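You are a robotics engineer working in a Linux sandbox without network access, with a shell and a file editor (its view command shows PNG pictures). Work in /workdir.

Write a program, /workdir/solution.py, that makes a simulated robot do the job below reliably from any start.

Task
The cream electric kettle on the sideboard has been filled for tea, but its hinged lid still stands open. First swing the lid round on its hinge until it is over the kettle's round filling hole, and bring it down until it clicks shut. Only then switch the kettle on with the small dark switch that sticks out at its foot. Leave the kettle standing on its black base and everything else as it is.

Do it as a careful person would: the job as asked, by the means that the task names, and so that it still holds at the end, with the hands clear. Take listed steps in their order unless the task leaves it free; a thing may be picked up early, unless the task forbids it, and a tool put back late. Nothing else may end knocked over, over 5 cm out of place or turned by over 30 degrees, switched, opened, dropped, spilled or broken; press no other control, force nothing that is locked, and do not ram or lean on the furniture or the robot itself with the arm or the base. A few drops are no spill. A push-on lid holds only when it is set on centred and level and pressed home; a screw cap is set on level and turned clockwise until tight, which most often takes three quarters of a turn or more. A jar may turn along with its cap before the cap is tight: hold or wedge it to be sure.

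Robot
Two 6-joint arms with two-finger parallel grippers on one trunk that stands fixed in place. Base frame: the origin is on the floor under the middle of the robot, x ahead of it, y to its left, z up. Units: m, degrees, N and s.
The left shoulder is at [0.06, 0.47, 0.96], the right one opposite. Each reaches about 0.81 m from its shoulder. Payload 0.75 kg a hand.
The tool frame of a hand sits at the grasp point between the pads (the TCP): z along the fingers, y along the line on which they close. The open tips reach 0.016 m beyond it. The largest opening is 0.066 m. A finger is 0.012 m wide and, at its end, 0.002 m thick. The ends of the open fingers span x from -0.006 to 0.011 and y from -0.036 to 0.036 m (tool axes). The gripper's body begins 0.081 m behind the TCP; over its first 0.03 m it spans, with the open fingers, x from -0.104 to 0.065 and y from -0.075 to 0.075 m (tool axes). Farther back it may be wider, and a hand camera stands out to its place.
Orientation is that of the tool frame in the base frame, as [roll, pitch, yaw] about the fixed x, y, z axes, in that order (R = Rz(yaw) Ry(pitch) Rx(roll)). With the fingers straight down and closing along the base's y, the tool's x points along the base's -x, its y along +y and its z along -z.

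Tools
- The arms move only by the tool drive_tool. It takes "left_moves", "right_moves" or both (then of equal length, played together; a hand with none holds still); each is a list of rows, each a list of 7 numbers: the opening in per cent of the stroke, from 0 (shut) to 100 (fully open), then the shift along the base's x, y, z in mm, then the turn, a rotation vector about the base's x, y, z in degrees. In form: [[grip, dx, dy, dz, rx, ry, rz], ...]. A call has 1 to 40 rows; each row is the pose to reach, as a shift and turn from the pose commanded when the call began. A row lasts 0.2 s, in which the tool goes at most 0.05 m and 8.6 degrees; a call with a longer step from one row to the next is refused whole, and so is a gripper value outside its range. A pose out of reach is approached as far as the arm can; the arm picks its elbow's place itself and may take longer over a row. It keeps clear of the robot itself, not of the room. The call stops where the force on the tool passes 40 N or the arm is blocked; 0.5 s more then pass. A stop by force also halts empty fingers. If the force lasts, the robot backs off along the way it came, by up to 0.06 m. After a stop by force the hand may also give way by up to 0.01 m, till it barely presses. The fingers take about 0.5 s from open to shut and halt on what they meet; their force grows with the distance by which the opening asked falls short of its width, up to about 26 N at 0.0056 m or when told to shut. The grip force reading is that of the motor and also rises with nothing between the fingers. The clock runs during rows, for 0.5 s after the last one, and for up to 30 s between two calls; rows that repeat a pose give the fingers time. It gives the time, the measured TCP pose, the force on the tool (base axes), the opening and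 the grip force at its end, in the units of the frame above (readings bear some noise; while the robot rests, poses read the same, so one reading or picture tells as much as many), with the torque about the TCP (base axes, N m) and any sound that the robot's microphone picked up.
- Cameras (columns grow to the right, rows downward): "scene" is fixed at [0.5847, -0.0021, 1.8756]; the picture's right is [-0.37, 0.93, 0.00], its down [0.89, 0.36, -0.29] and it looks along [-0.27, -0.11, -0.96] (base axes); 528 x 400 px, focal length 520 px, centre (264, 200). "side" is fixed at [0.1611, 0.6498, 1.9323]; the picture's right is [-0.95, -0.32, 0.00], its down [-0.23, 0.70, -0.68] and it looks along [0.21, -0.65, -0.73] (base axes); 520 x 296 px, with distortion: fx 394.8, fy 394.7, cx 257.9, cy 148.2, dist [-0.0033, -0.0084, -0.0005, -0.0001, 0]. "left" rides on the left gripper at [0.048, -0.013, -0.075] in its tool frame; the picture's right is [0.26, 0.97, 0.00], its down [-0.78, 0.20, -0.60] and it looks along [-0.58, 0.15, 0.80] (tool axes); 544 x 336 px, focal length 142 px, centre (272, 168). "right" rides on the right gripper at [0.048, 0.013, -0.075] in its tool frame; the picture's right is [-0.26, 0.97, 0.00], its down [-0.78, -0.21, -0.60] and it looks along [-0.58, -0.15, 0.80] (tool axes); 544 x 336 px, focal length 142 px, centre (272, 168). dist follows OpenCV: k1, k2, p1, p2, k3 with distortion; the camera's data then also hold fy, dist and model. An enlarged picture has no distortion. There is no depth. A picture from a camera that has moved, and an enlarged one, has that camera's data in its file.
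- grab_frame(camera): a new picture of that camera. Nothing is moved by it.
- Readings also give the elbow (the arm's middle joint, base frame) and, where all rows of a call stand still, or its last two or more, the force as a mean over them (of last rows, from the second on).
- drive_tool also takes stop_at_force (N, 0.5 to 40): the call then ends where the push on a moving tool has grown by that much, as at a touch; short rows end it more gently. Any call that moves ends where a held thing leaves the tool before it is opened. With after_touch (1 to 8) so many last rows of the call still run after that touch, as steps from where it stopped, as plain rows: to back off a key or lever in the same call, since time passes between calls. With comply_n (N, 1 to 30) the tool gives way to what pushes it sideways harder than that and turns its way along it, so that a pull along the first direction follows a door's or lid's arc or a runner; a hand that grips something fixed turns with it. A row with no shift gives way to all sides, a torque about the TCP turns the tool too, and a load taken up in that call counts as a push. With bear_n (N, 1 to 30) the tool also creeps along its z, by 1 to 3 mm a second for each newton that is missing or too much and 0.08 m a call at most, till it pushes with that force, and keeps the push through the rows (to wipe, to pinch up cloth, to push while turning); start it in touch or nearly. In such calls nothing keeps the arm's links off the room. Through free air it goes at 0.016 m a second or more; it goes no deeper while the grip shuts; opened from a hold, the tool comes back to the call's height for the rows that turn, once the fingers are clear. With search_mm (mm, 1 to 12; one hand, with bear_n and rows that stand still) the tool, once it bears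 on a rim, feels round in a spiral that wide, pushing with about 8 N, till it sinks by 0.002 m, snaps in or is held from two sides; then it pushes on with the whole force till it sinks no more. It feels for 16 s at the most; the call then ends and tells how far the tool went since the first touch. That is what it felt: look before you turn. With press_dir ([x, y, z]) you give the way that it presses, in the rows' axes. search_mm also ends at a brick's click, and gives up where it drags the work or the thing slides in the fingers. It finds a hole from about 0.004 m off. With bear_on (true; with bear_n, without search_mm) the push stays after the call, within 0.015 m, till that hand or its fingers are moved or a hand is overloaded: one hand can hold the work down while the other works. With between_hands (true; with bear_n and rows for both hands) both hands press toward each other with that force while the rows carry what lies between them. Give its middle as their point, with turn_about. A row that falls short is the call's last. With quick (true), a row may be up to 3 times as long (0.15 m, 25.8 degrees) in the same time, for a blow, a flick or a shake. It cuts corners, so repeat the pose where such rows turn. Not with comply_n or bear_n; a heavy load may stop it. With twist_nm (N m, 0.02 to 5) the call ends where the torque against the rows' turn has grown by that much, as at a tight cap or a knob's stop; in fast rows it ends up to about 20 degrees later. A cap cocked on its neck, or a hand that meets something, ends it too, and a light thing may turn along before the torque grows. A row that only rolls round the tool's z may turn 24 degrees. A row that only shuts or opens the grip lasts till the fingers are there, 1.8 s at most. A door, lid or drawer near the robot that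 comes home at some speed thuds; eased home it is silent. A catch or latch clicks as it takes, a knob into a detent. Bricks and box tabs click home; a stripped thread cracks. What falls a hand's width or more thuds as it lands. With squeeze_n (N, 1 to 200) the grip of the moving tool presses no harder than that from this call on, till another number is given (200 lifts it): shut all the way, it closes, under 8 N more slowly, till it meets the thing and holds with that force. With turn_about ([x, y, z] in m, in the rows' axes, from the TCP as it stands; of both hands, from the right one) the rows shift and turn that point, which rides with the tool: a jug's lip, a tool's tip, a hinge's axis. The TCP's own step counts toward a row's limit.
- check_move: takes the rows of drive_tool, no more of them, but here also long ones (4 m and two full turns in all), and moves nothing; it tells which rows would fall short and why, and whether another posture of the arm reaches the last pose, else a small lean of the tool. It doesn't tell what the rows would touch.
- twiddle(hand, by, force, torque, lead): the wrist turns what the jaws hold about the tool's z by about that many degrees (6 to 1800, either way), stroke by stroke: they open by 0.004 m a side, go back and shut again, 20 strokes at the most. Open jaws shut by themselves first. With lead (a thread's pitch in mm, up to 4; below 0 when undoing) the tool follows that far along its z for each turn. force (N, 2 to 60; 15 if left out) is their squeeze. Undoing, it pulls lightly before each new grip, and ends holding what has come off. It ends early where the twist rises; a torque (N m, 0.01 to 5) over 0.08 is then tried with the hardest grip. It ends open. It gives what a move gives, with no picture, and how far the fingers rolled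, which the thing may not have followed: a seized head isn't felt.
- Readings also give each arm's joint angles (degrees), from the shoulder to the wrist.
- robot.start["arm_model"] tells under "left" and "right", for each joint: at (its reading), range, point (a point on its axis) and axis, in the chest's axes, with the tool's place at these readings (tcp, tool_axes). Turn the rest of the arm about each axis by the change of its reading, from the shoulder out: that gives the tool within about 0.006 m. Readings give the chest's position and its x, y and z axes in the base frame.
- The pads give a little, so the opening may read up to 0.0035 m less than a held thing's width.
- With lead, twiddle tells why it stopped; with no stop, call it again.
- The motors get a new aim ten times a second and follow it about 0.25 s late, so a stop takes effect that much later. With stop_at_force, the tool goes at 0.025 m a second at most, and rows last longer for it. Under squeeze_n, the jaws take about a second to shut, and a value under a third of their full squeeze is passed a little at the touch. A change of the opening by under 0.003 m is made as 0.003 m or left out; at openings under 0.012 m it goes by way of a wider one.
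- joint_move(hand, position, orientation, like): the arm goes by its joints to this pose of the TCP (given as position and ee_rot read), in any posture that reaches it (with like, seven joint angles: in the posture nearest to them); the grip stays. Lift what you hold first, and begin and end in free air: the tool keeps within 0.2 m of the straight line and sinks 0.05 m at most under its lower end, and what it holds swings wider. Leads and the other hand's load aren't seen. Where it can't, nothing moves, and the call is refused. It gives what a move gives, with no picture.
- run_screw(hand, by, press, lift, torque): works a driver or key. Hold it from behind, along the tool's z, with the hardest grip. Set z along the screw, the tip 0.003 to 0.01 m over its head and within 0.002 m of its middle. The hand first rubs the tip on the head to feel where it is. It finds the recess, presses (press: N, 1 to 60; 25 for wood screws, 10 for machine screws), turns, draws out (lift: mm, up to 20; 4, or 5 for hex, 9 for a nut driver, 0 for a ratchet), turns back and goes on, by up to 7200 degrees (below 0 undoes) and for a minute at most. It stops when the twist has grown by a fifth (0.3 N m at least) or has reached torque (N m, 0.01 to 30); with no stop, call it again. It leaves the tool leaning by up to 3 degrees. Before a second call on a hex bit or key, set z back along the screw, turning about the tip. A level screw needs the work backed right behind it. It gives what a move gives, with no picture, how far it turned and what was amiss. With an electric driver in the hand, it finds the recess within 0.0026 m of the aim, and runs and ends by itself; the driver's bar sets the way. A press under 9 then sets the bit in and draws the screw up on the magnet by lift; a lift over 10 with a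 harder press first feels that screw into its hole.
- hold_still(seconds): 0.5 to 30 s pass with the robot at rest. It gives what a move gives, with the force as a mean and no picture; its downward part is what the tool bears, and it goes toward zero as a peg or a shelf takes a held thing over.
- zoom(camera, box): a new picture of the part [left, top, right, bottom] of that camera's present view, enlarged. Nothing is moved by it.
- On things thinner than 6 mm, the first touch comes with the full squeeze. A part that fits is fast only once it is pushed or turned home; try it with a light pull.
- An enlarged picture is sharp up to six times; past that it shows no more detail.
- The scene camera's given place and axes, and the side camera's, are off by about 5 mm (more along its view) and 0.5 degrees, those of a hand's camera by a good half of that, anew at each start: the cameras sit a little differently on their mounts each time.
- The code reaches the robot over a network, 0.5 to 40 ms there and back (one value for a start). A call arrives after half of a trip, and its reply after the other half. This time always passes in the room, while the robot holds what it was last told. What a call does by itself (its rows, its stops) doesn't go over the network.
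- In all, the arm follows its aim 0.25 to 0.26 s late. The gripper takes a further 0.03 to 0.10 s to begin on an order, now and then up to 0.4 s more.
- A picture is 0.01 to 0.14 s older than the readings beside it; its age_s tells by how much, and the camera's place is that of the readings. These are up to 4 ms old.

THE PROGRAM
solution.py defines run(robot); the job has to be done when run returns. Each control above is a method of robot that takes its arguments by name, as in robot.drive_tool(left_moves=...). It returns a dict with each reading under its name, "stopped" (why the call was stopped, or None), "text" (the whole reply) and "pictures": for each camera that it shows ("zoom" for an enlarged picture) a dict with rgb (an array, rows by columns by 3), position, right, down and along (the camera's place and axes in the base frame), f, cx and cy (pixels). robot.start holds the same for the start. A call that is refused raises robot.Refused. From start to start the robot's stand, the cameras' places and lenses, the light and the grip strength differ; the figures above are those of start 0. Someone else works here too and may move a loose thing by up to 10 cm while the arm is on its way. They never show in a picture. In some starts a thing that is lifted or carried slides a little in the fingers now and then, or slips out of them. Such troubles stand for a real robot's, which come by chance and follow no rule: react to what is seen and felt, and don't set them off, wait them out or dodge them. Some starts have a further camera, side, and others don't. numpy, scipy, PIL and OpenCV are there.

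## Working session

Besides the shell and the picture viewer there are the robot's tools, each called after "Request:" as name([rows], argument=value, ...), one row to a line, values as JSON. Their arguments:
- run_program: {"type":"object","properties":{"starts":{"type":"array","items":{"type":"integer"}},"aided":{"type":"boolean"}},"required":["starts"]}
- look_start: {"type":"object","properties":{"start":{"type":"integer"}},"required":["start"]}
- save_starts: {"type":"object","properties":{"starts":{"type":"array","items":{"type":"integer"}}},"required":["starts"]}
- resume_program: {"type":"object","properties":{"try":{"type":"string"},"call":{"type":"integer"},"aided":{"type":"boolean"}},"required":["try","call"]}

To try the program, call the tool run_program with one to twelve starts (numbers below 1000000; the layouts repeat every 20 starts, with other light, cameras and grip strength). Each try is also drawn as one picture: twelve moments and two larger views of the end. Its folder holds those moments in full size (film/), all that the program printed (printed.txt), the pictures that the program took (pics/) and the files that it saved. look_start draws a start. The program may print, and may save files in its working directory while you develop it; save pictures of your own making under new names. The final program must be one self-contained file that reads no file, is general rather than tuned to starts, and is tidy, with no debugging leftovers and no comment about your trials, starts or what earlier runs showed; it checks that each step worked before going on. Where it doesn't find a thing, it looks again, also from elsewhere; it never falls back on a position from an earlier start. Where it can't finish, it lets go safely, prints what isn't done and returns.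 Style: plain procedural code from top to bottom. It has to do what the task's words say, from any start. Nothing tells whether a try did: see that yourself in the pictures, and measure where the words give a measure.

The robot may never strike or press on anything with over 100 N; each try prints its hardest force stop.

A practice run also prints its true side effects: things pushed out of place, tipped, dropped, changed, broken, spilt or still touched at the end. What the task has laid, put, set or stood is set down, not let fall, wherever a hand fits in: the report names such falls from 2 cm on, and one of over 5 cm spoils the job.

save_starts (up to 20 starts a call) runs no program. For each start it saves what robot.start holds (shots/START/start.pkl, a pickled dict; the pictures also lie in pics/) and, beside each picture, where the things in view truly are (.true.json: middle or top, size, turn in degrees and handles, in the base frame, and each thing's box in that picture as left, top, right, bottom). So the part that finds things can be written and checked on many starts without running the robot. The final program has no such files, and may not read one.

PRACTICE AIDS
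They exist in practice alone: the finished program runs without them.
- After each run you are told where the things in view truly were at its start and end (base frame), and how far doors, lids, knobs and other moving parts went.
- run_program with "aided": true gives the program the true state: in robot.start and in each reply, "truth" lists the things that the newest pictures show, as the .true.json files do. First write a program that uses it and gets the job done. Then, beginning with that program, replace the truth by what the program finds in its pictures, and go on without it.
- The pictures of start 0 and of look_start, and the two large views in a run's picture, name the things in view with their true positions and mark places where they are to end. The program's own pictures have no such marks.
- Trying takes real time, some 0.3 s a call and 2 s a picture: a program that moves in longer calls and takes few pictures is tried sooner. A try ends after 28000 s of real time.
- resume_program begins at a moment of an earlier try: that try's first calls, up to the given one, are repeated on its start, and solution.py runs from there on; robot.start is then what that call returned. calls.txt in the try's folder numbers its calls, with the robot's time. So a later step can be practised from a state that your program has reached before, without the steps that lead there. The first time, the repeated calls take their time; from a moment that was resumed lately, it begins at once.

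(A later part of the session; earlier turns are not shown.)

View /workdir/m_scene0.png

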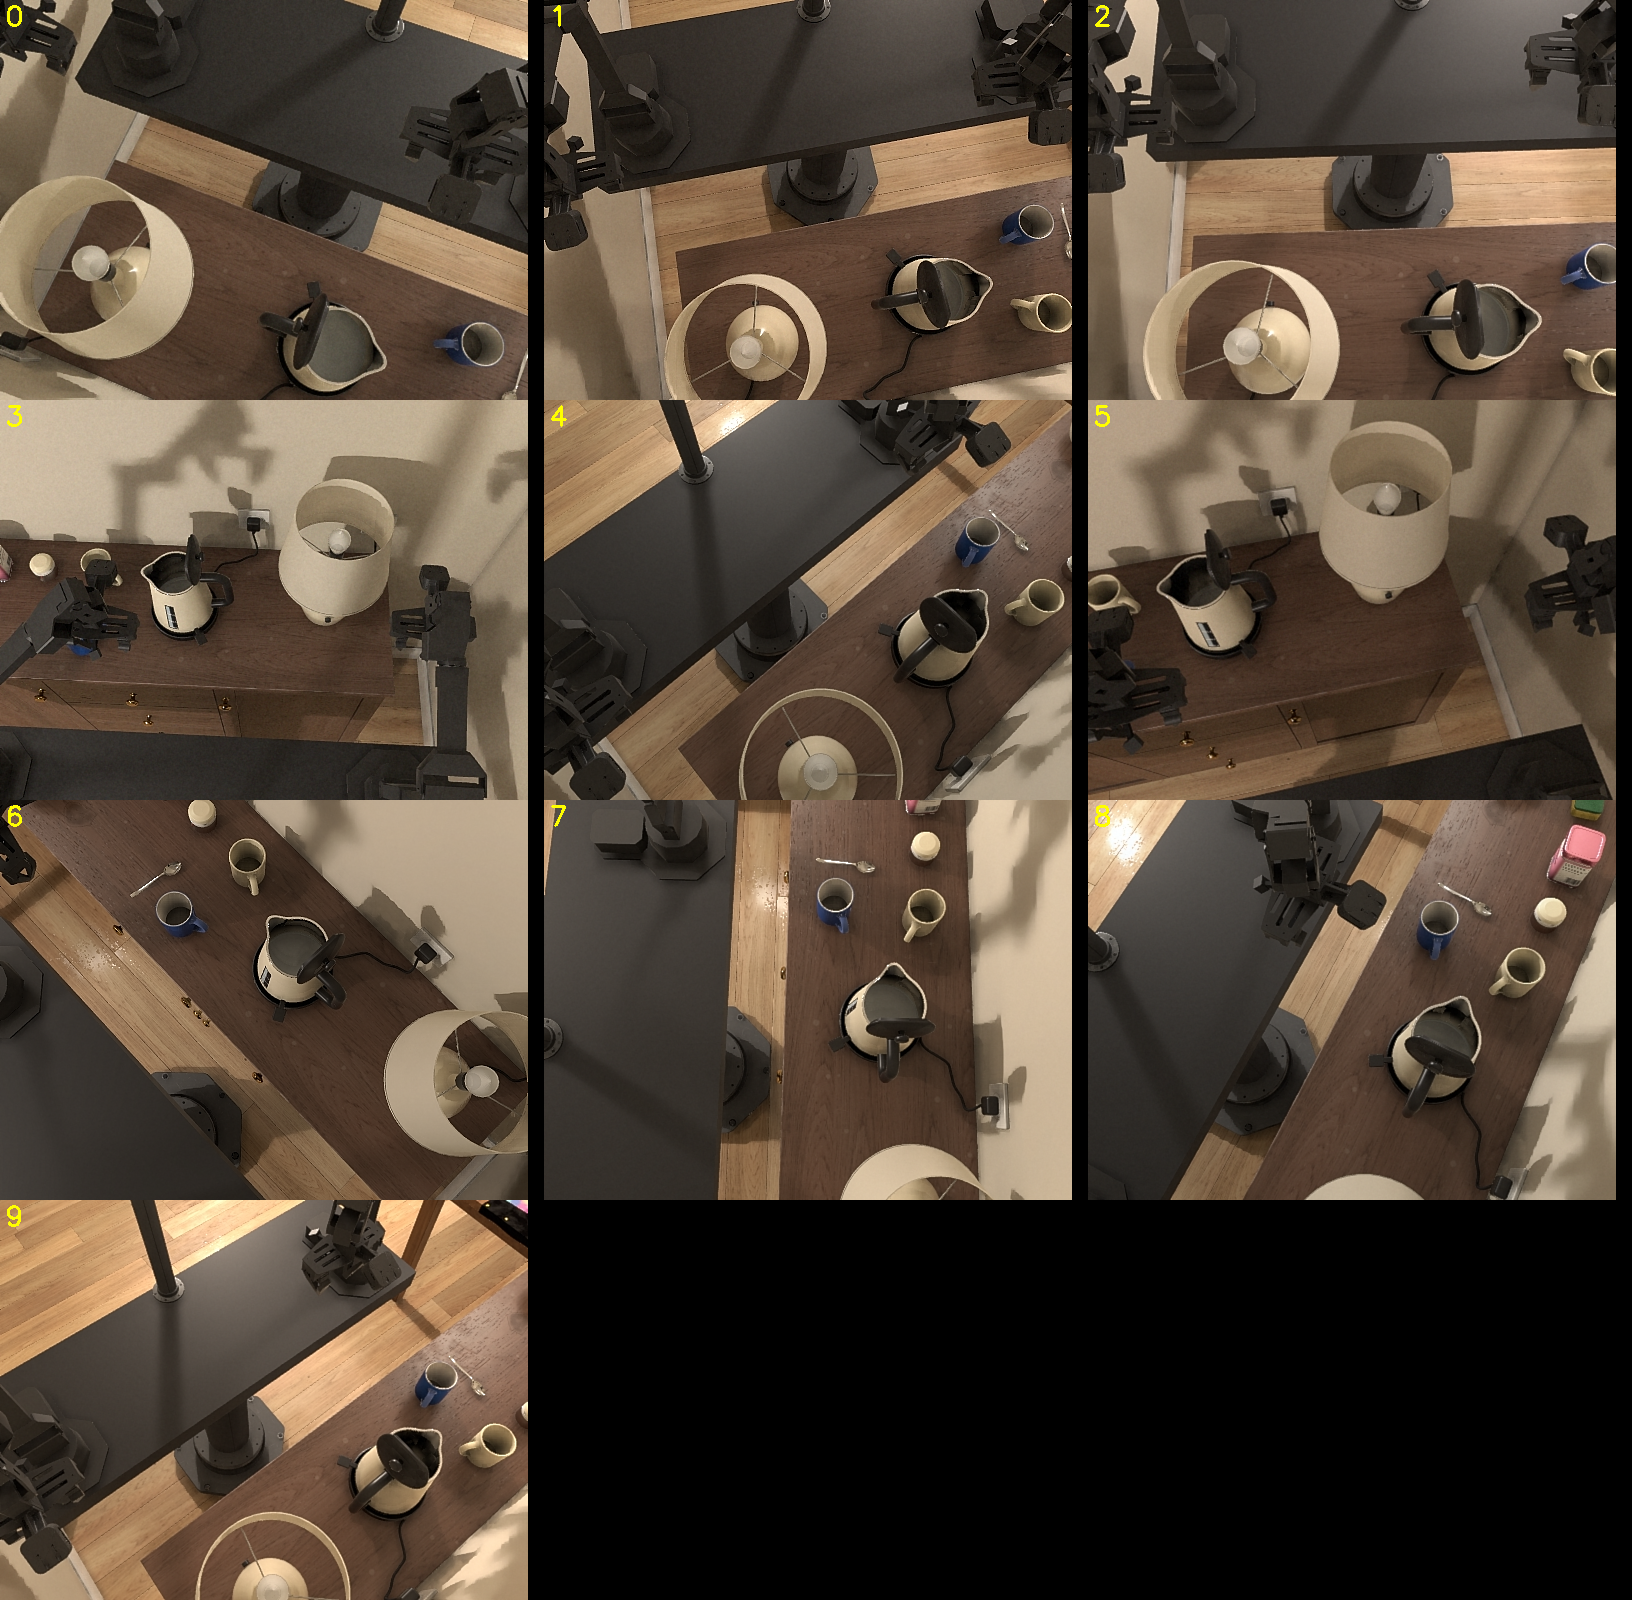

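View /workdir/m_scene1.png

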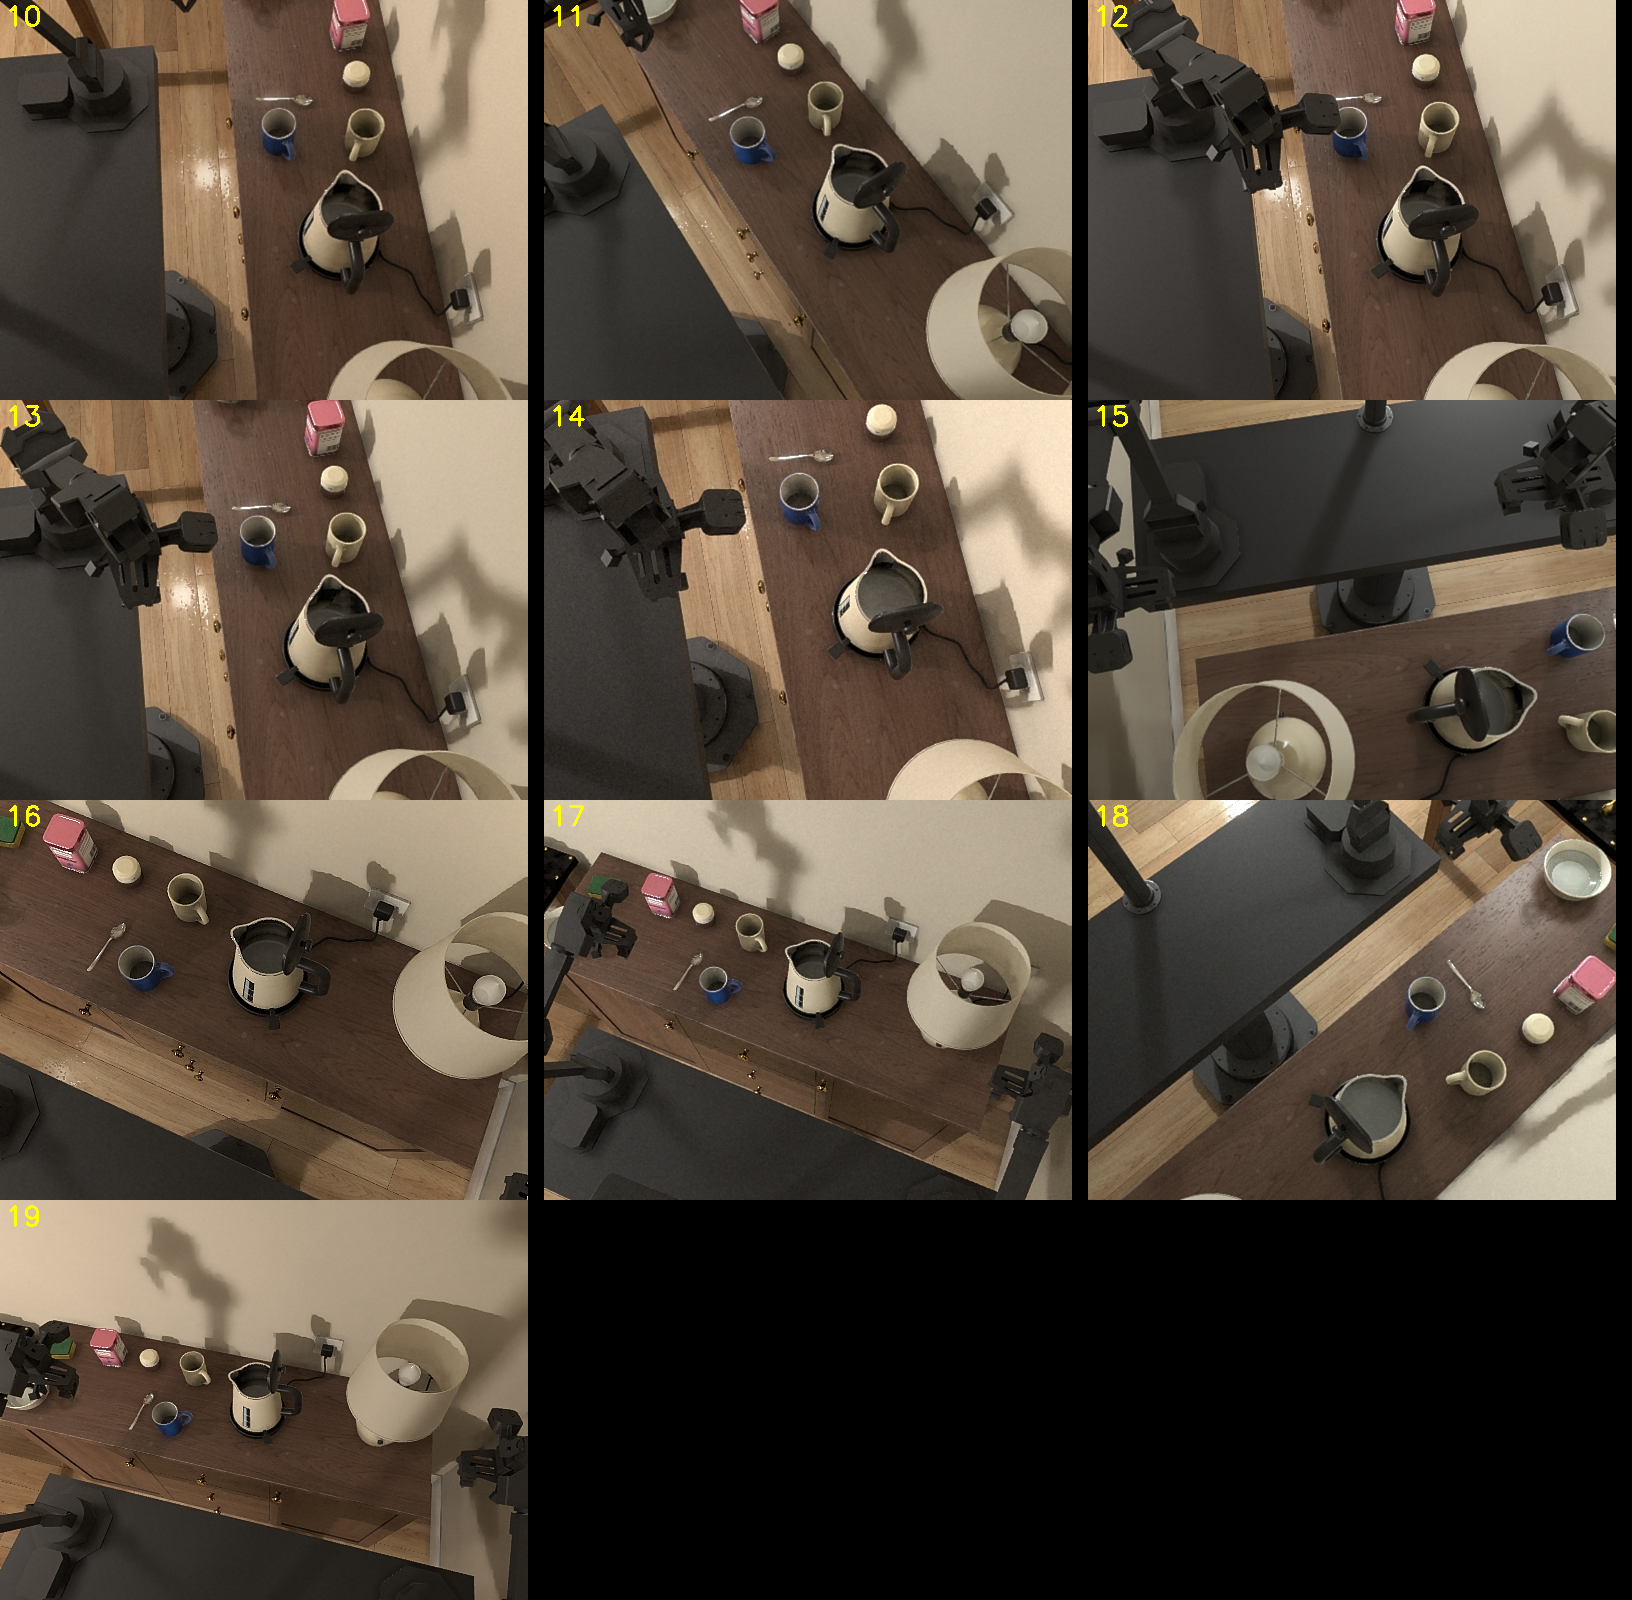

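```bash
cd /workdir; cat > tr.py <<'E'
import json,glob,numpy as np
def truth(s):
    T={}
    for f in sorted(glob.glob(f'/workdir/shots/{s}/pics/*.true.json')):
        for t in json.load(open(f))['things']: T.setdefault(t['name'],t)
    return T
if __name__=='__main__':
  for s in range(20):
    T=truth(s)
    print('==',s)
    for n,t in T.items():
        if 'kettle' in n: print('  ',{k:v for k,v in t.items() if k not in('box','moves')})
    print('   ',[(n,t['centre']) for n,t in T.items() if 'kettle' not in n])
E
python3 tr.py
```

```text
== 0
   {'name': 'kettle lid', 'centre': [0.521, 0.055, 1.072], 'handles': [[0.52, 0.034, 1.092]], 'axis': [1.0, 0.0, 0.0], 'pivot': [0.52, 0.046, 1.015], 'now': 82.0, 'shut_open': [0.0, 82.0]}
   {'name': 'kettle switch', 'centre': [0.423, 0.053, 0.838], 'handles': [[0.419, 0.05, 0.842]], 'axis': [0.5, -0.87, 0.0], 'pivot': [0.457, 0.072, 0.838], 'now': 0.0, 'shut_open': [0.0, 14.0]}
   {'name': 'kettle', 'centre': [0.52, 0.077, 0.914], 'size': [0.219, 0.156, 0.196], 'yaw': -90.0, 'tilt': 0, 'foot_top_z': [0.816, 1.012], 'handles': [[0.52, -0.017, 0.929]]}
    [('table lamp switch', [0.466, -0.27, 0.892]), ('table lamp', [0.55, -0.27, 1.01]), ('mug', [0.42, 0.35, 0.847])]
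== 1
   {'name': 'kettle lid', 'centre': [0.571, 0.055, 1.072], 'handles': [[0.57, 0.034, 1.092]], 'axis': [1.0, 0.0, 0.0], 'pivot': [0.57, 0.046, 1.015], 'now': 82.0, 'shut_open': [0.0, 82.0]}
   {'name': 'kettle switch', 'centre': [0.473, 0.053, 0.838], 'handles': [[0.469, 0.05, 0.842]], 'axis': [0.5, -0.87, 0.0], 'pivot': [0.507, 0.072, 0.838], 'now': 0.0, 'shut_open': [0.0, 14.0]}
   {'name': 'kettle', 'centre': [0.57, 0.077, 0.914], 'size': [0.219, 0.156, 0.196], 'yaw': -90.0, 'tilt': 0, 'foot_top_z': [0.816, 1.012], 'handles': [[0.57, -0.017, 0.929]]}
    [('mug', [0.47, 0.35, 0.847])]
== 2
   {'name': 'kettle lid', 'centre': [0.571, 0.005, 1.072], 'handles': [[0.57, -0.016, 1.092]], 'axis': [1.0, 0.0, 0.0], 'pivot': [0.57, -0.004, 1.015], 'now': 82.0, 'shut_open': [0.0, 82.0]}
   {'name': 'kettle switch', 'centre': [0.473, 0.003, 0.838], 'handles': [[0.469, 0.0, 0.842]], 'axis': [0.5, -0.87, 0.0], 'pivot': [0.507, 0.022, 0.838], 'now': 0.0, 'shut_open': [0.0, 14.0]}
    [('table lamp switch', [0.516, -0.32, 0.892]), ('table lamp', [0.6, -0.32, 1.01]), ('mug', [0.47, 0.3, 0.847])]
== 3
   {'name': 'kettle lid', 'centre': [0.521, 0.005, 1.072], 'handles': [[0.52, -0.016, 1.092]], 'axis': [1.0, 0.0, 0.0], 'pivot': [0.52, -0.004, 1.015], 'now': 82.0, 'shut_open': [0.0, 82.0]}
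   {'name': 'kettle switch', 'centre': [0.423, 0.003, 0.838], 'handles': [[0.419, 0.0, 0.842]], 'axis': [0.5, -0.87, 0.0], 'pivot': [0.457, 0.022, 0.838], 'now': 0.0, 'shut_open': [0.0, 14.0]}
   {'name': 'kettle', 'centre': [0.52, 0.027, 0.914], 'size': [0.219, 0.156, 0.196], 'yaw': -90.0, 'tilt': 0, 'foot_top_z': [0.816, 1.012], 'handles': [[0.52, -0.067, 0.929]]}
    [('table lamp switch', [0.466, -0.32, 0.892]), ('table lamp', [0.55, -0.32, 1.01]), ('mug', [0.42, 0.3, 0.847])]
== 4
   {'name': 'kettle lid', 'centre': [0.521, 0.055, 1.072], 'handles': [[0.52, 0.034, 1.092]], 'axis': [1.0, 0.0, 0.0], 'pivot': [0.52, 0.046, 1.015], 'now': 82.0, 'shut_open': [0.0, 82.0]}
   {'name': 'kettle switch', 'centre': [0.423, 0.053, 0.838], 'handles': [[0.419, 0.05, 0.842]], 'axis': [0.5, -0.87, 0.0], 'pivot': [0.457, 0.072, 0.838], 'now': 0.0, 'shut_open': [0.0, 14.0]}
   {'name': 'kettle', 'centre': [0.52, 0.077, 0.914], 'size': [0.219, 0.156, 0.196], 'yaw': -90.0, 'tilt': 0, 'foot_top_z': [0.816, 1.012], 'handles': [[0.52, -0.017, 0.929]]}
    [('table lamp switch', [0.466, -0.27, 0.892]), ('mug', [0.42, 0.35, 0.847]), ('table lamp', [0.55, -0.27, 1.01])]
== 5
   {'name': 'kettle lid', 'centre': [0.571, 0.055, 1.072], 'handles': [[0.57, 0.034, 1.092]], 'axis': [1.0, 0.0, 0.0], 'pivot': [0.57, 0.046, 1.015], 'now': 82.0, 'shut_open': [0.0, 82.0]}
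   {'name': 'kettle switch', 'centre': [0.473, 0.053, 0.838], 'handles': [[0.469, 0.05, 0.842]], 'axis': [0.5, -0.87, 0.0], 'pivot': [0.507, 0.072, 0.838], 'now': 0.0, 'shut_open': [0.0, 14.0]}
   {'name': 'kettle', 'centre': [0.57, 0.077, 0.914], 'size': [0.219, 0.156, 0.196], 'yaw': -90.0, 'tilt': 0, 'foot_top_z': [0.816, 1.012], 'handles': [[0.57, -0.017, 0.929]]}
    [('table lamp switch', [0.516, -0.27, 0.892])]
== 6
   {'name': 'kettle lid', 'centre': [0.571, 0.005, 1.072], 'handles': [[0.57, -0.016, 1.092]], 'axis': [1.0, 0.0, 0.0], 'pivot': [0.57, -0.004, 1.015], 'now': 82.0, 'shut_open': [0.0, 82.0]}
   {'name': 'kettle switch', 'centre': [0.473, 0.003, 0.838], 'handles': [[0.469, 0.0, 0.842]], 'axis': [0.5, -0.87, 0.0], 'pivot': [0.507, 0.022, 0.838], 'now': 0.0, 'shut_open': [0.0, 14.0]}
    [('mug', [0.47, 0.3, 0.847]), ('teaspoon', [0.49, 0.43, 0.807]), ('table lamp', [0.6, -0.32, 1.01])]
== 7
   {'name': 'kettle lid', 'centre': [0.521, 0.005, 1.072], 'handles': [[0.52, -0.016, 1.092]], 'axis': [1.0, 0.0, 0.0], 'pivot': [0.52, -0.004, 1.015], 'now': 82.0, 'shut_open': [0.0, 82.0]}
   {'name': 'kettle switch', 'centre': [0.423, 0.003, 0.838], 'handles': [[0.419, 0.0, 0.842]], 'axis': [0.5, -0.87, 0.0], 'pivot': [0.457, 0.022, 0.838], 'now': 0.0, 'shut_open': [0.0, 14.0]}
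    [('table lamp switch', [0.466, -0.32, 0.892]), ('mug', [0.42, 0.3, 0.847]), ('teaspoon', [0.44, 0.43, 0.807]), ('table lamp', [0.55, -0.32, 1.01]), ('lid', [0.62, 0.6, 0.907]), ('dial', [0.62, 0.46, 0.848])]
== 8
   {'name': 'kettle lid', 'centre': [0.521, 0.055, 1.072], 'handles': [[0.52, 0.034, 1.092]], 'axis': [1.0, 0.0, 0.0], 'pivot': [0.52, 0.046, 1.015], 'now': 82.0, 'shut_open': [0.0, 82.0]}
   {'name': 'kettle switch', 'centre': [0.423, 0.053, 0.838], 'handles': [[0.419, 0.05, 0.842]], 'axis': [0.5, -0.87, 0.0], 'pivot': [0.457, 0.072, 0.838], 'now': 0.0, 'shut_open': [0.0, 14.0]}
   {'name': 'kettle', 'centre': [0.52, 0.077, 0.914], 'size': [0.219, 0.156, 0.196], 'yaw': -90.0, 'tilt': 0, 'foot_top_z': [0.816, 1.012], 'handles': [[0.52, -0.017, 0.929]]}
    [('table lamp switch', [0.466, -0.27, 0.892]), ('table lamp', [0.55, -0.27, 1.01])]
== 9
   {'name': 'kettle lid', 'centre': [0.571, 0.055, 1.072], 'handles': [[0.57, 0.034, 1.092]], 'axis': [1.0, 0.0, 0.0], 'pivot': [0.57, 0.046, 1.015], 'now': 82.0, 'shut_open': [0.0, 82.0]}
   {'name': 'kettle switch', 'centre': [0.473, 0.053, 0.838], 'handles': [[0.469, 0.05, 0.842]], 'axis': [0.5, -0.87, 0.0], 'pivot': [0.507, 0.072, 0.838], 'now': 0.0, 'shut_open': [0.0, 14.0]}
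    [('table lamp switch', [0.516, -0.27, 0.892])]
== 10
   {'name': 'kettle lid', 'centre': [0.571, 0.005, 1.072], 'handles': [[0.57, -0.016, 1.092]], 'axis': [1.0, 0.0, 0.0], 'pivot': [0.57, -0.004, 1.015], 'now': 82.0, 'shut_open': [0.0, 82.0]}
   {'name': 'kettle switch', 'centre': [0.473, 0.003, 0.838], 'handles': [[0.469, 0.0, 0.842]], 'axis': [0.5, -0.87, 0.0], 'pivot': [0.507, 0.022, 0.838], 'now': 0.0, 'shut_open': [0.0, 14.0]}
    [('mug', [0.47, 0.3, 0.847]), ('teaspoon', [0.49, 0.43, 0.807]), ('table lamp', [0.6, -0.32, 1.01])]
== 11
   {'name': 'kettle lid', 'centre': [0.521, 0.005, 1.072], 'handles': [[0.52, -0.016, 1.092]], 'axis': [1.0, 0.0, 0.0], 'pivot': [0.52, -0.004, 1.015], 'now': 82.0, 'shut_open': [0.0, 82.0]}
   {'name': 'kettle switch', 'centre': [0.423, 0.003, 0.838], 'handles': [[0.419, 0.0, 0.842]], 'axis': [0.5, -0.87, 0.0], 'pivot': [0.457, 0.022, 0.838], 'now': 0.0, 'shut_open': [0.0, 14.0]}
    [('mug', [0.42, 0.3, 0.847]), ('teaspoon', [0.44, 0.43, 0.807]), ('table lamp', [0.55, -0.32, 1.01]), ('lid', [0.62, 0.6, 0.907]), ('dial', [0.62, 0.46, 0.848])]
== 12
   {'name': 'kettle lid', 'centre': [0.521, 0.055, 1.072], 'handles': [[0.52, 0.034, 1.092]], 'axis': [1.0, 0.0, 0.0], 'pivot': [0.52, 0.046, 1.015], 'now': 82.0, 'shut_open': [0.0, 82.0]}
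   {'name': 'kettle switch', 'centre': [0.423, 0.053, 0.838], 'handles': [[0.419, 0.05, 0.842]], 'axis': [0.5, -0.87, 0.0], 'pivot': [0.457, 0.072, 0.838], 'now': 0.0, 'shut_open': [0.0, 14.0]}
   {'name': 'kettle', 'centre': [0.52, 0.077, 0.914], 'size': [0.219, 0.156, 0.196], 'yaw': -90.0, 'tilt': 0, 'foot_top_z': [0.816, 1.012], 'handles': [[0.52, -0.017, 0.929]]}
    [('table lamp', [0.55, -0.27, 1.01]), ('mug', [0.42, 0.35, 0.847])]
== 13
   {'name': 'kettle lid', 'centre': [0.571, 0.055, 1.072], 'handles': [[0.57, 0.034, 1.092]], 'axis': [1.0, 0.0, 0.0], 'pivot': [0.57, 0.046, 1.015], 'now': 82.0, 'shut_open': [0.0, 82.0]}
   {'name': 'kettle switch', 'centre': [0.473, 0.053, 0.838], 'handles': [[0.469, 0.05, 0.842]], 'axis': [0.5, -0.87, 0.0], 'pivot': [0.507, 0.072, 0.838], 'now': 0.0, 'shut_open': [0.0, 14.0]}
   {'name': 'kettle', 'centre': [0.57, 0.077, 0.914], 'size': [0.219, 0.156, 0.196], 'yaw': -90.0, 'tilt': 0, 'foot_top_z': [0.816, 1.012], 'handles': [[0.57, -0.017, 0.929]]}
    []
== 14
   {'name': 'kettle lid', 'centre': [0.571, 0.005, 1.072], 'handles': [[0.57, -0.016, 1.092]], 'axis': [1.0, 0.0, 0.0], 'pivot': [0.57, -0.004, 1.015], 'now': 82.0, 'shut_open': [0.0, 82.0]}
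   {'name': 'kettle switch', 'centre': [0.473, 0.003, 0.838], 'handles': [[0.469, 0.0, 0.842]], 'axis': [0.5, -0.87, 0.0], 'pivot': [0.507, 0.022, 0.838], 'now': 0.0, 'shut_open': [0.0, 14.0]}
    [('table lamp', [0.6, -0.32, 1.01])]
== 15
   {'name': 'kettle lid', 'centre': [0.521, 0.005, 1.072], 'handles': [[0.52, -0.016, 1.092]], 'axis': [1.0, 0.0, 0.0], 'pivot': [0.52, -0.004, 1.015], 'now': 82.0, 'shut_open': [0.0, 82.0]}
   {'name': 'kettle switch', 'centre': [0.423, 0.003, 0.838], 'handles': [[0.419, 0.0, 0.842]], 'axis': [0.5, -0.87, 0.0], 'pivot': [0.457, 0.022, 0.838], 'now': 0.0, 'shut_open': [0.0, 14.0]}
   {'name': 'kettle', 'centre': [0.52, 0.027, 0.914], 'size': [0.219, 0.156, 0.196], 'yaw': -90.0, 'tilt': 0, 'foot_top_z': [0.816, 1.012], 'handles': [[0.52, -0.067, 0.929]]}
    [('table lamp switch', [0.466, -0.32, 0.892]), ('table lamp', [0.55, -0.32, 1.01]), ('mug', [0.42, 0.3, 0.847])]
== 16
   {'name': 'kettle lid', 'centre': [0.571, 0.005, 1.072], 'handles': [[0.57, -0.016, 1.092]], 'axis': [1.0, 0.0, 0.0], 'pivot': [0.57, -0.004, 1.015], 'now': 82.0, 'shut_open': [0.0, 82.0]}
   {'name': 'kettle switch', 'centre': [0.473, 0.003, 0.838], 'handles': [[0.469, 0.0, 0.842]], 'axis': [0.5, -0.87, 0.0], 'pivot': [0.507, 0.022, 0.838], 'now': 0.0, 'shut_open': [0.0, 14.0]}
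    [('mug', [0.47, 0.3, 0.847]), ('teaspoon', [0.49, 0.43, 0.807]), ('table lamp', [0.6, -0.32, 1.01])]
== 17
   {'name': 'kettle lid', 'centre': [0.521, 0.005, 1.072], 'handles': [[0.52, -0.016, 1.092]], 'axis': [1.0, 0.0, 0.0], 'pivot': [0.52, -0.004, 1.015], 'now': 82.0, 'shut_open': [0.0, 82.0]}
   {'name': 'kettle switch', 'centre': [0.423, 0.003, 0.838], 'handles': [[0.419, 0.0, 0.842]], 'axis': [0.5, -0.87, 0.0], 'pivot': [0.457, 0.022, 0.838], 'now': 0.0, 'shut_open': [0.0, 14.0]}
    [('mug', [0.42, 0.3, 0.847]), ('teaspoon', [0.44, 0.43, 0.807]), ('table lamp', [0.55, -0.32, 1.01]), ('lid', [0.62, 0.6, 0.907]), ('dial', [0.62, 0.46, 0.848])]
== 18
   {'name': 'kettle lid', 'centre': [0.521, 0.005, 1.072], 'handles': [[0.52, -0.016, 1.092]], 'axis': [1.0, 0.0, 0.0], 'pivot': [0.52, -0.004, 1.015], 'now': 82.0, 'shut_open': [0.0, 82.0]}
   {'name': 'kettle switch', 'centre': [0.423, 0.003, 0.838], 'handles': [[0.419, 0.0, 0.842]], 'axis': [0.5, -0.87, 0.0], 'pivot': [0.457, 0.022, 0.838], 'now': 0.0, 'shut_open': [0.0, 14.0]}
    [('table lamp switch', [0.466, -0.32, 0.892]), ('mug', [0.42, 0.3, 0.847]), ('teaspoon', [0.44, 0.43, 0.807]), ('table lamp', [0.55, -0.32, 1.01]), ('lid', [0.62, 0.6, 0.907]), ('dial', [0.62, 0.46, 0.848])]
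== 19
   {'name': 'kettle lid', 'centre': [0.521, 0.005, 1.072], 'handles': [[0.52, -0.016, 1.092]], 'axis': [1.0, 0.0, 0.0], 'pivot': [0.52, -0.004, 1.015], 'now': 82.0, 'shut_open': [0.0, 82.0]}
   {'name': 'kettle switch', 'centre': [0.423, 0.003, 0.838], 'handles': [[0.419, 0.0, 0.842]], 'axis': [0.5, -0.87, 0.0], 'pivot': [0.457, 0.022, 0.838], 'now': 0.0, 'shut_open': [0.0, 14.0]}
    [('mug', [0.42, 0.3, 0.847]), ('teaspoon', [0.44, 0.43, 0.807]), ('table lamp', [0.55, -0.32, 1.01]), ('lid', [0.62, 0.6, 0.907]), ('dial', [0.62, 0.46, 0.848])]
```

```bash
cd /workdir; cat > solution.py <<'E'
import numpy as np, pickle
def proj(p,X):
    d=np.asarray(X)-p['position']
    return p['cx']+p['f']*(d@p['right'])/(d@p['along']), p['cy']+p['f']*(d@p['down'])/(d@p['along'])
def run(robot):
    T={t['name']:t for t in robot.start['truth']}
    c=np.array(T['kettle lid']['pivot'])+[0,0.04,-0.05]
    out={}
    for cam in ['scene','side']:
        p=robot.start['pictures'].get(cam)
        if p is None: continue
        u,v=proj(p,c); h,w=p['rgb'].shape[:2]
        r=0.17*p['f']/np.linalg.norm(c-p['position'])
        box=[int(max(0,u-r)),int(max(0,v-r)),int(min(w,u+r)),int(min(h,v+r))]
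        z=robot.zoom(camera=cam,box=box)
        print(cam,box,{k:(v.shape if k=='rgb' else v) for k,v in z['pictures']['zoom'].items()})
        print(z['text'])
        out[cam]=z['pictures']['zoom']
    out['truth']=T
    pickle.dump(out,open('zooms.pkl','wb'))
E
```

```text
(no output)
```

Request:
run_program(starts=[0,3,7,19], aided=true)

```text
start 0: the program ran to its end; ended at 0 s after 2 calls; force stops 0; side effects: none; picture: runs/002_start0/film.png
truly, at the start (base frame, m): kettle lid middle [0.521, 0.055, 1.072], turned to 82.0 degrees (shut 0.0, open 82.0); kettle switch middle [0.423, 0.053, 0.838], turned to 0.0 degrees (shut 0.0, open 14.0); table lamp switch middle [0.466, -0.27, 0.892], slid to -0.0 (shut 0.0, open 0.002); kettle middle [0.52, 0.077, 0.914], turned -90.0 degrees; table lamp middle [0.55, -0.27, 1.01], turned -90.0 degrees; mug middle [0.42, 0.35, 0.847], turned -70.0 degrees
truly, at the end (base frame, m): kettle lid middle [0.521, 0.055, 1.072], turned to 82.0 degrees (shut 0.0, open 82.0); kettle switch middle [0.423, 0.053, 0.838], turned to 0.0 degrees (shut 0.0, open 14.0); table lamp switch middle [0.466, -0.27, 0.892], slid to -0.0 (shut 0.0, open 0.002); kettle middle [0.52, 0.077, 0.914], turned -90.0 degrees; table lamp middle [0.55, -0.27, 1.01], turned -90.0 degrees; mug middle [0.42, 0.35, 0.847], turned -70.0 degrees
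truly, parts that move: kettle lid turns from 0 (shut) to 82 (open) degrees: 82 at the start, 82 to 82 on the way, 82 at the end; kettle switch turns from 0 (shut) to 14 (open) degrees: 0 at the start, 0 to 0 on the way, 0 at the end; table lamp switch slides from 0 (shut) to 2 (open) mm: -0 at the start, -0 to -0 on the way, -0 at the end
scene [230, 245, 422, 400] {'position': array([ 0.5847, -0.0021,  1.8756]), 'right': array([-0.3718,  0.9283,  0.    ]), 'down': array([ 0.888 ,  0.3557, -0.2916]), 'along': array([-0.2707, -0.1084, -0.9565]), 'f': 1341.0, 'cx': 104.0, 'cy': -116.1, 'age_s': 0.085, 'rgb': (400, 528, 3)}
2.58 times; it has an f, cx and cy of its own
side [144, 154, 259, 268] {'position': array([0.1611, 0.6498, 1.9323]), 'right': array([-0.9489, -0.3156,  0.    ]), 'down': array([-0.2312,  0.6951, -0.6807]), 'along': array([ 0.2148, -0.6459, -0.7325]), 'f': 1021.4, 'cx': 406.0, 'cy': -15.2, 'age_s': 0.09, 'rgb': (295, 520, 3)}
2.59 times; it has an f, cx and cy of its own

start 3: the program ran to its end; ended at 0 s after 2 calls; force stops 0; side effects: none; picture: runs/002_start3/film.png
truly, at the start (base frame, m): kettle lid middle [0.521, 0.005, 1.072], turned to 82.0 degrees (shut 0.0, open 82.0); kettle switch middle [0.423, 0.003, 0.838], turned to 0.0 degrees (shut 0.0, open 14.0); table lamp switch middle [0.466, -0.32, 0.892], slid to -0.0 (shut 0.0, open 0.002); table lamp middle [0.55, -0.32, 1.01], turned -90.0 degrees; kettle middle [0.52, 0.027, 0.914], turned -90.0 degrees; mug middle [0.42, 0.3, 0.847], turned -70.0 degrees
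truly, at the end (base frame, m): kettle lid middle [0.521, 0.005, 1.072], turned to 82.0 degrees (shut 0.0, open 82.0); kettle switch middle [0.423, 0.003, 0.838], turned to 0.0 degrees (shut 0.0, open 14.0); table lamp switch middle [0.466, -0.32, 0.892], slid to -0.0 (shut 0.0, open 0.002); table lamp middle [0.55, -0.32, 1.01], turned -90.0 degrees; kettle middle [0.52, 0.027, 0.914], turned -90.0 degrees; mug middle [0.42, 0.3, 0.847], turned -70.0 degrees
truly, parts that move: kettle lid turns from 0 (shut) to 82 (open) degrees: 82 at the start, 82 to 82 on the way, 82 at the end; kettle switch turns from 0 (shut) to 14 (open) degrees: 0 at the start, 0 to 0 on the way, 0 at the end; table lamp switch slides from 0 (shut) to 2 (open) mm: -0 at the start, -0 to -0 on the way, -0 at the end
scene [118, 115, 255, 252] {'position': array([-0.1127, -0.1844,  2.156 ]), 'right': array([ 0.0478, -0.9989,  0.    ]), 'down': array([-0.8923, -0.0427, -0.4494]), 'along': array([ 0.4489,  0.0215, -0.8933]), 'f': 1604.4, 'cx': 490.3, 'cy': 248.2, 'age_s': 0.125, 'rgb': (400, 528, 3)}
2.92 times; it has an f, cx and cy of its own
side [115, 146, 282, 296] {'position': array([0.4887, 0.3216, 1.7168]), 'right': array([-0.9524,  0.305 ,  0.    ]), 'down': array([ 0.2616,  0.8169, -0.514 ]), 'along': array([-0.1568, -0.4895, -0.8578]), 'f': 775.3, 'cx': 376.8, 'cy': 4.2, 'age_s': 0.069, 'rgb': (295, 520, 3)}
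1.96 times; it has an f, cx and cy of its own

start 7: the program ran to its end; ended at 0 s after 2 calls; force stops 0; side effects: none; picture: runs/002_start7/film.png
truly, at the start (base frame, m): kettle lid middle [0.521, 0.005, 1.072], turned to 82.0 degrees (shut 0.0, open 82.0); kettle switch middle [0.423, 0.003, 0.838], turned to 0.0 degrees (shut 0.0, open 14.0); table lamp switch middle [0.466, -0.32, 0.892], slid to -0.0 (shut 0.0, open 0.002); mug middle [0.42, 0.3, 0.847], turned -70.0 degrees; teaspoon middle [0.44, 0.43, 0.807], turned -10.0 degrees; table lamp middle [0.55, -0.32, 1.01], turned -90.0 degrees; lid middle [0.62, 0.6, 0.907], turned -85.0 degrees; dial middle [0.62, 0.46, 0.848], turned to 0.0 degrees (shut 0.0, open 355.0)
truly, at the end (base frame, m): kettle lid middle [0.521, 0.005, 1.072], turned to 82.0 degrees (shut 0.0, open 82.0); kettle switch middle [0.423, 0.003, 0.838], turned to 0.0 degrees (shut 0.0, open 14.0); table lamp switch middle [0.466, -0.32, 0.892], slid to -0.0 (shut 0.0, open 0.002); mug middle [0.42, 0.3, 0.847], turned -70.0 degrees; teaspoon middle [0.44, 0.43, 0.807], turned -10.0 degrees; table lamp middle [0.55, -0.32, 1.01], turned -90.0 degrees; lid middle [0.62, 0.6, 0.907], turned -85.0 degrees; dial middle [0.62, 0.46, 0.848], turned to 0.0 degrees (shut 0.0, open 355.0)
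truly, parts that move: kettle lid turns from 0 (shut) to 82 (open) degrees: 82 at the start, 82 to 82 on the way, 82 at the end; kettle switch turns from 0 (shut) to 14 (open) degrees: 0 at the start, 0 to 0 on the way, 0 at the end; table lamp switch slides from 0 (shut) to 2 (open) mm: -0 at the start, -0 to -0 on the way, -0 at the end; dial turns from 0 (shut) to 355 (open) degrees: 0 at the start, 0 to 0 on the way, 0 at the end
scene [257, 132, 433, 308] {'position': array([ 0.3692, -0.1376,  2.0022]), 'right': array([0.9995, 0.0315, 0.    ]), 'down': array([ 0.0309, -0.98  , -0.1967]), 'along': array([-0.0062,  0.1966, -0.9805]), 'f': 1248.9, 'cx': 79.9, 'cy': 154.5, 'age_s': 0.036, 'rgb': (400, 528, 3)}
2.27 times; it has an f, cx and cy of its own
side [188, 117, 309, 238] {'position': array([-0.1291, -0.6466,  1.5462]), 'right': array([ 0.7062, -0.708 ,  0.    ]), 'down': array([-0.326 , -0.3252, -0.8877]), 'along': array([ 0.6285,  0.6269, -0.4605]), 'f': 962.6, 'cx': 282.8, 'cy': 76.1, 'age_s': 0.045, 'rgb': (295, 520, 3)}
2.44 times; it has an f, cx and cy of its own

start 19: the program ran to its end; ended at 0 s after 2 calls; force stops 0; side effects: none; picture: runs/002_start19/film.png
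truly, at the start (base frame, m): kettle lid middle [0.521, 0.005, 1.072], turned to 82.0 degrees (shut 0.0, open 82.0); kettle switch middle [0.423, 0.003, 0.838], turned to 0.0 degrees (shut 0.0, open 14.0); mug middle [0.42, 0.3, 0.847], turned -70.0 degrees; teaspoon middle [0.44, 0.43, 0.807], turned -10.0 degrees; table lamp middle [0.55, -0.32, 1.01], turned -90.0 degrees; lid middle [0.62, 0.6, 0.907], turned -85.0 degrees; dial middle [0.62, 0.46, 0.848], turned to 0.0 degrees (shut 0.0, open 355.0)
truly, at the end (base frame, m): kettle lid middle [0.521, 0.005, 1.072], turned to 82.0 degrees (shut 0.0, open 82.0); kettle switch middle [0.423, 0.003, 0.838], turned to 0.0 degrees (shut 0.0, open 14.0); table lamp switch middle [0.466, -0.32, 0.892], slid to -0.0 (shut 0.0, open 0.002); mug middle [0.42, 0.3, 0.847], turned -70.0 degrees; teaspoon middle [0.44, 0.43, 0.807], turned -10.0 degrees; table lamp middle [0.55, -0.32, 1.01], turned -90.0 degrees; lid middle [0.62, 0.6, 0.907], turned -85.0 degrees; dial middle [0.62, 0.46, 0.848], turned to 0.0 degrees (shut 0.0, open 355.0)
truly, parts that move: kettle lid turns from 0 (shut) to 82 (open) degrees: 82 at the start, 82 to 82 on the way, 82 at the end; kettle switch turns from 0 (shut) to 14 (open) degrees: 0 at the start, 0 to 0 on the way, 0 at the end; dial turns from 0 (shut) to 355 (open) degrees: 0 at the start, 0 to 0 on the way, 0 at the end; table lamp switch slides from 0 (shut) to 2 (open) mm: -0 at the start, -0 to -0 on the way, -0 at the end
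scene [200, 129, 318, 247] {'position': array([-0.0143, -0.1027,  1.9379]), 'right': array([ 0.2302, -0.9731,  0.    ]), 'down': array([-0.8607, -0.2036, -0.4667]), 'along': array([ 0.4541,  0.1074, -0.8844]), 'f': 1316.7, 'cx': 280.9, 'cy': 240.7, 'age_s': 0.108, 'rgb': (400, 528, 3)}
3.39 times; it has an f, cx and cy of its own
side [190, 105, 307, 222] {'position': array([-0.0811,  0.575 ,  1.6784]), 'right': array([-0.6913, -0.7226,  0.    ]), 'down': array([-0.4553,  0.4356, -0.7764]), 'along': array([ 0.561 , -0.5368, -0.6302]), 'f': 935.0, 'cx': 283.6, 'cy': 108.9, 'age_s': 0.092, 'rgb': (295, 520, 3)}
2.52 times; it has an f, cx and cy of its own
```

```bash
cd /workdir; ls -R runs/002_start0; cat runs/002_start0/calls.txt; cat > mz.py <<'E'
import pickle,numpy as np,cv2,sys
ims=[]
for s in [0,3,7,19]:
    d=pickle.load(open(f'runs/002_start{s}/zooms.pkl','rb'))
    im=np.zeros((700,528,3),np.uint8)
    im[:400]=d['scene']['rgb']; im[400:695,:520]=d['side']['rgb']
    ims.append(im[:,:,::-1])
cv2.imwrite('v.png',(255*(np.hstack(ims)/255)**0.7).astype(np.uint8))
E
python3 mz.py
```

```text
runs/002_start0:
calls.txt
film
film.png
pics
printed.txt
solution.py
zooms.pkl

runs/002_start0/film:
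00_0s.png
01_0s.png
02_0s.png
03_0s.png
04_0s.png
05_0s.png
06_0s.png
07_0s.png
08_0s.png
09_0s.png
10_0s.png
11_0s.png

runs/002_start0/pics:
000_left.json
000_left.png
000_right.json
000_right.png
000_scene.json
000_scene.png
000_side.json
000_side.png
001_zoom.json
001_zoom.png
002_zoom.json
002_zoom.png
1 0.0 s zoom
2 0.1 s zoom
```

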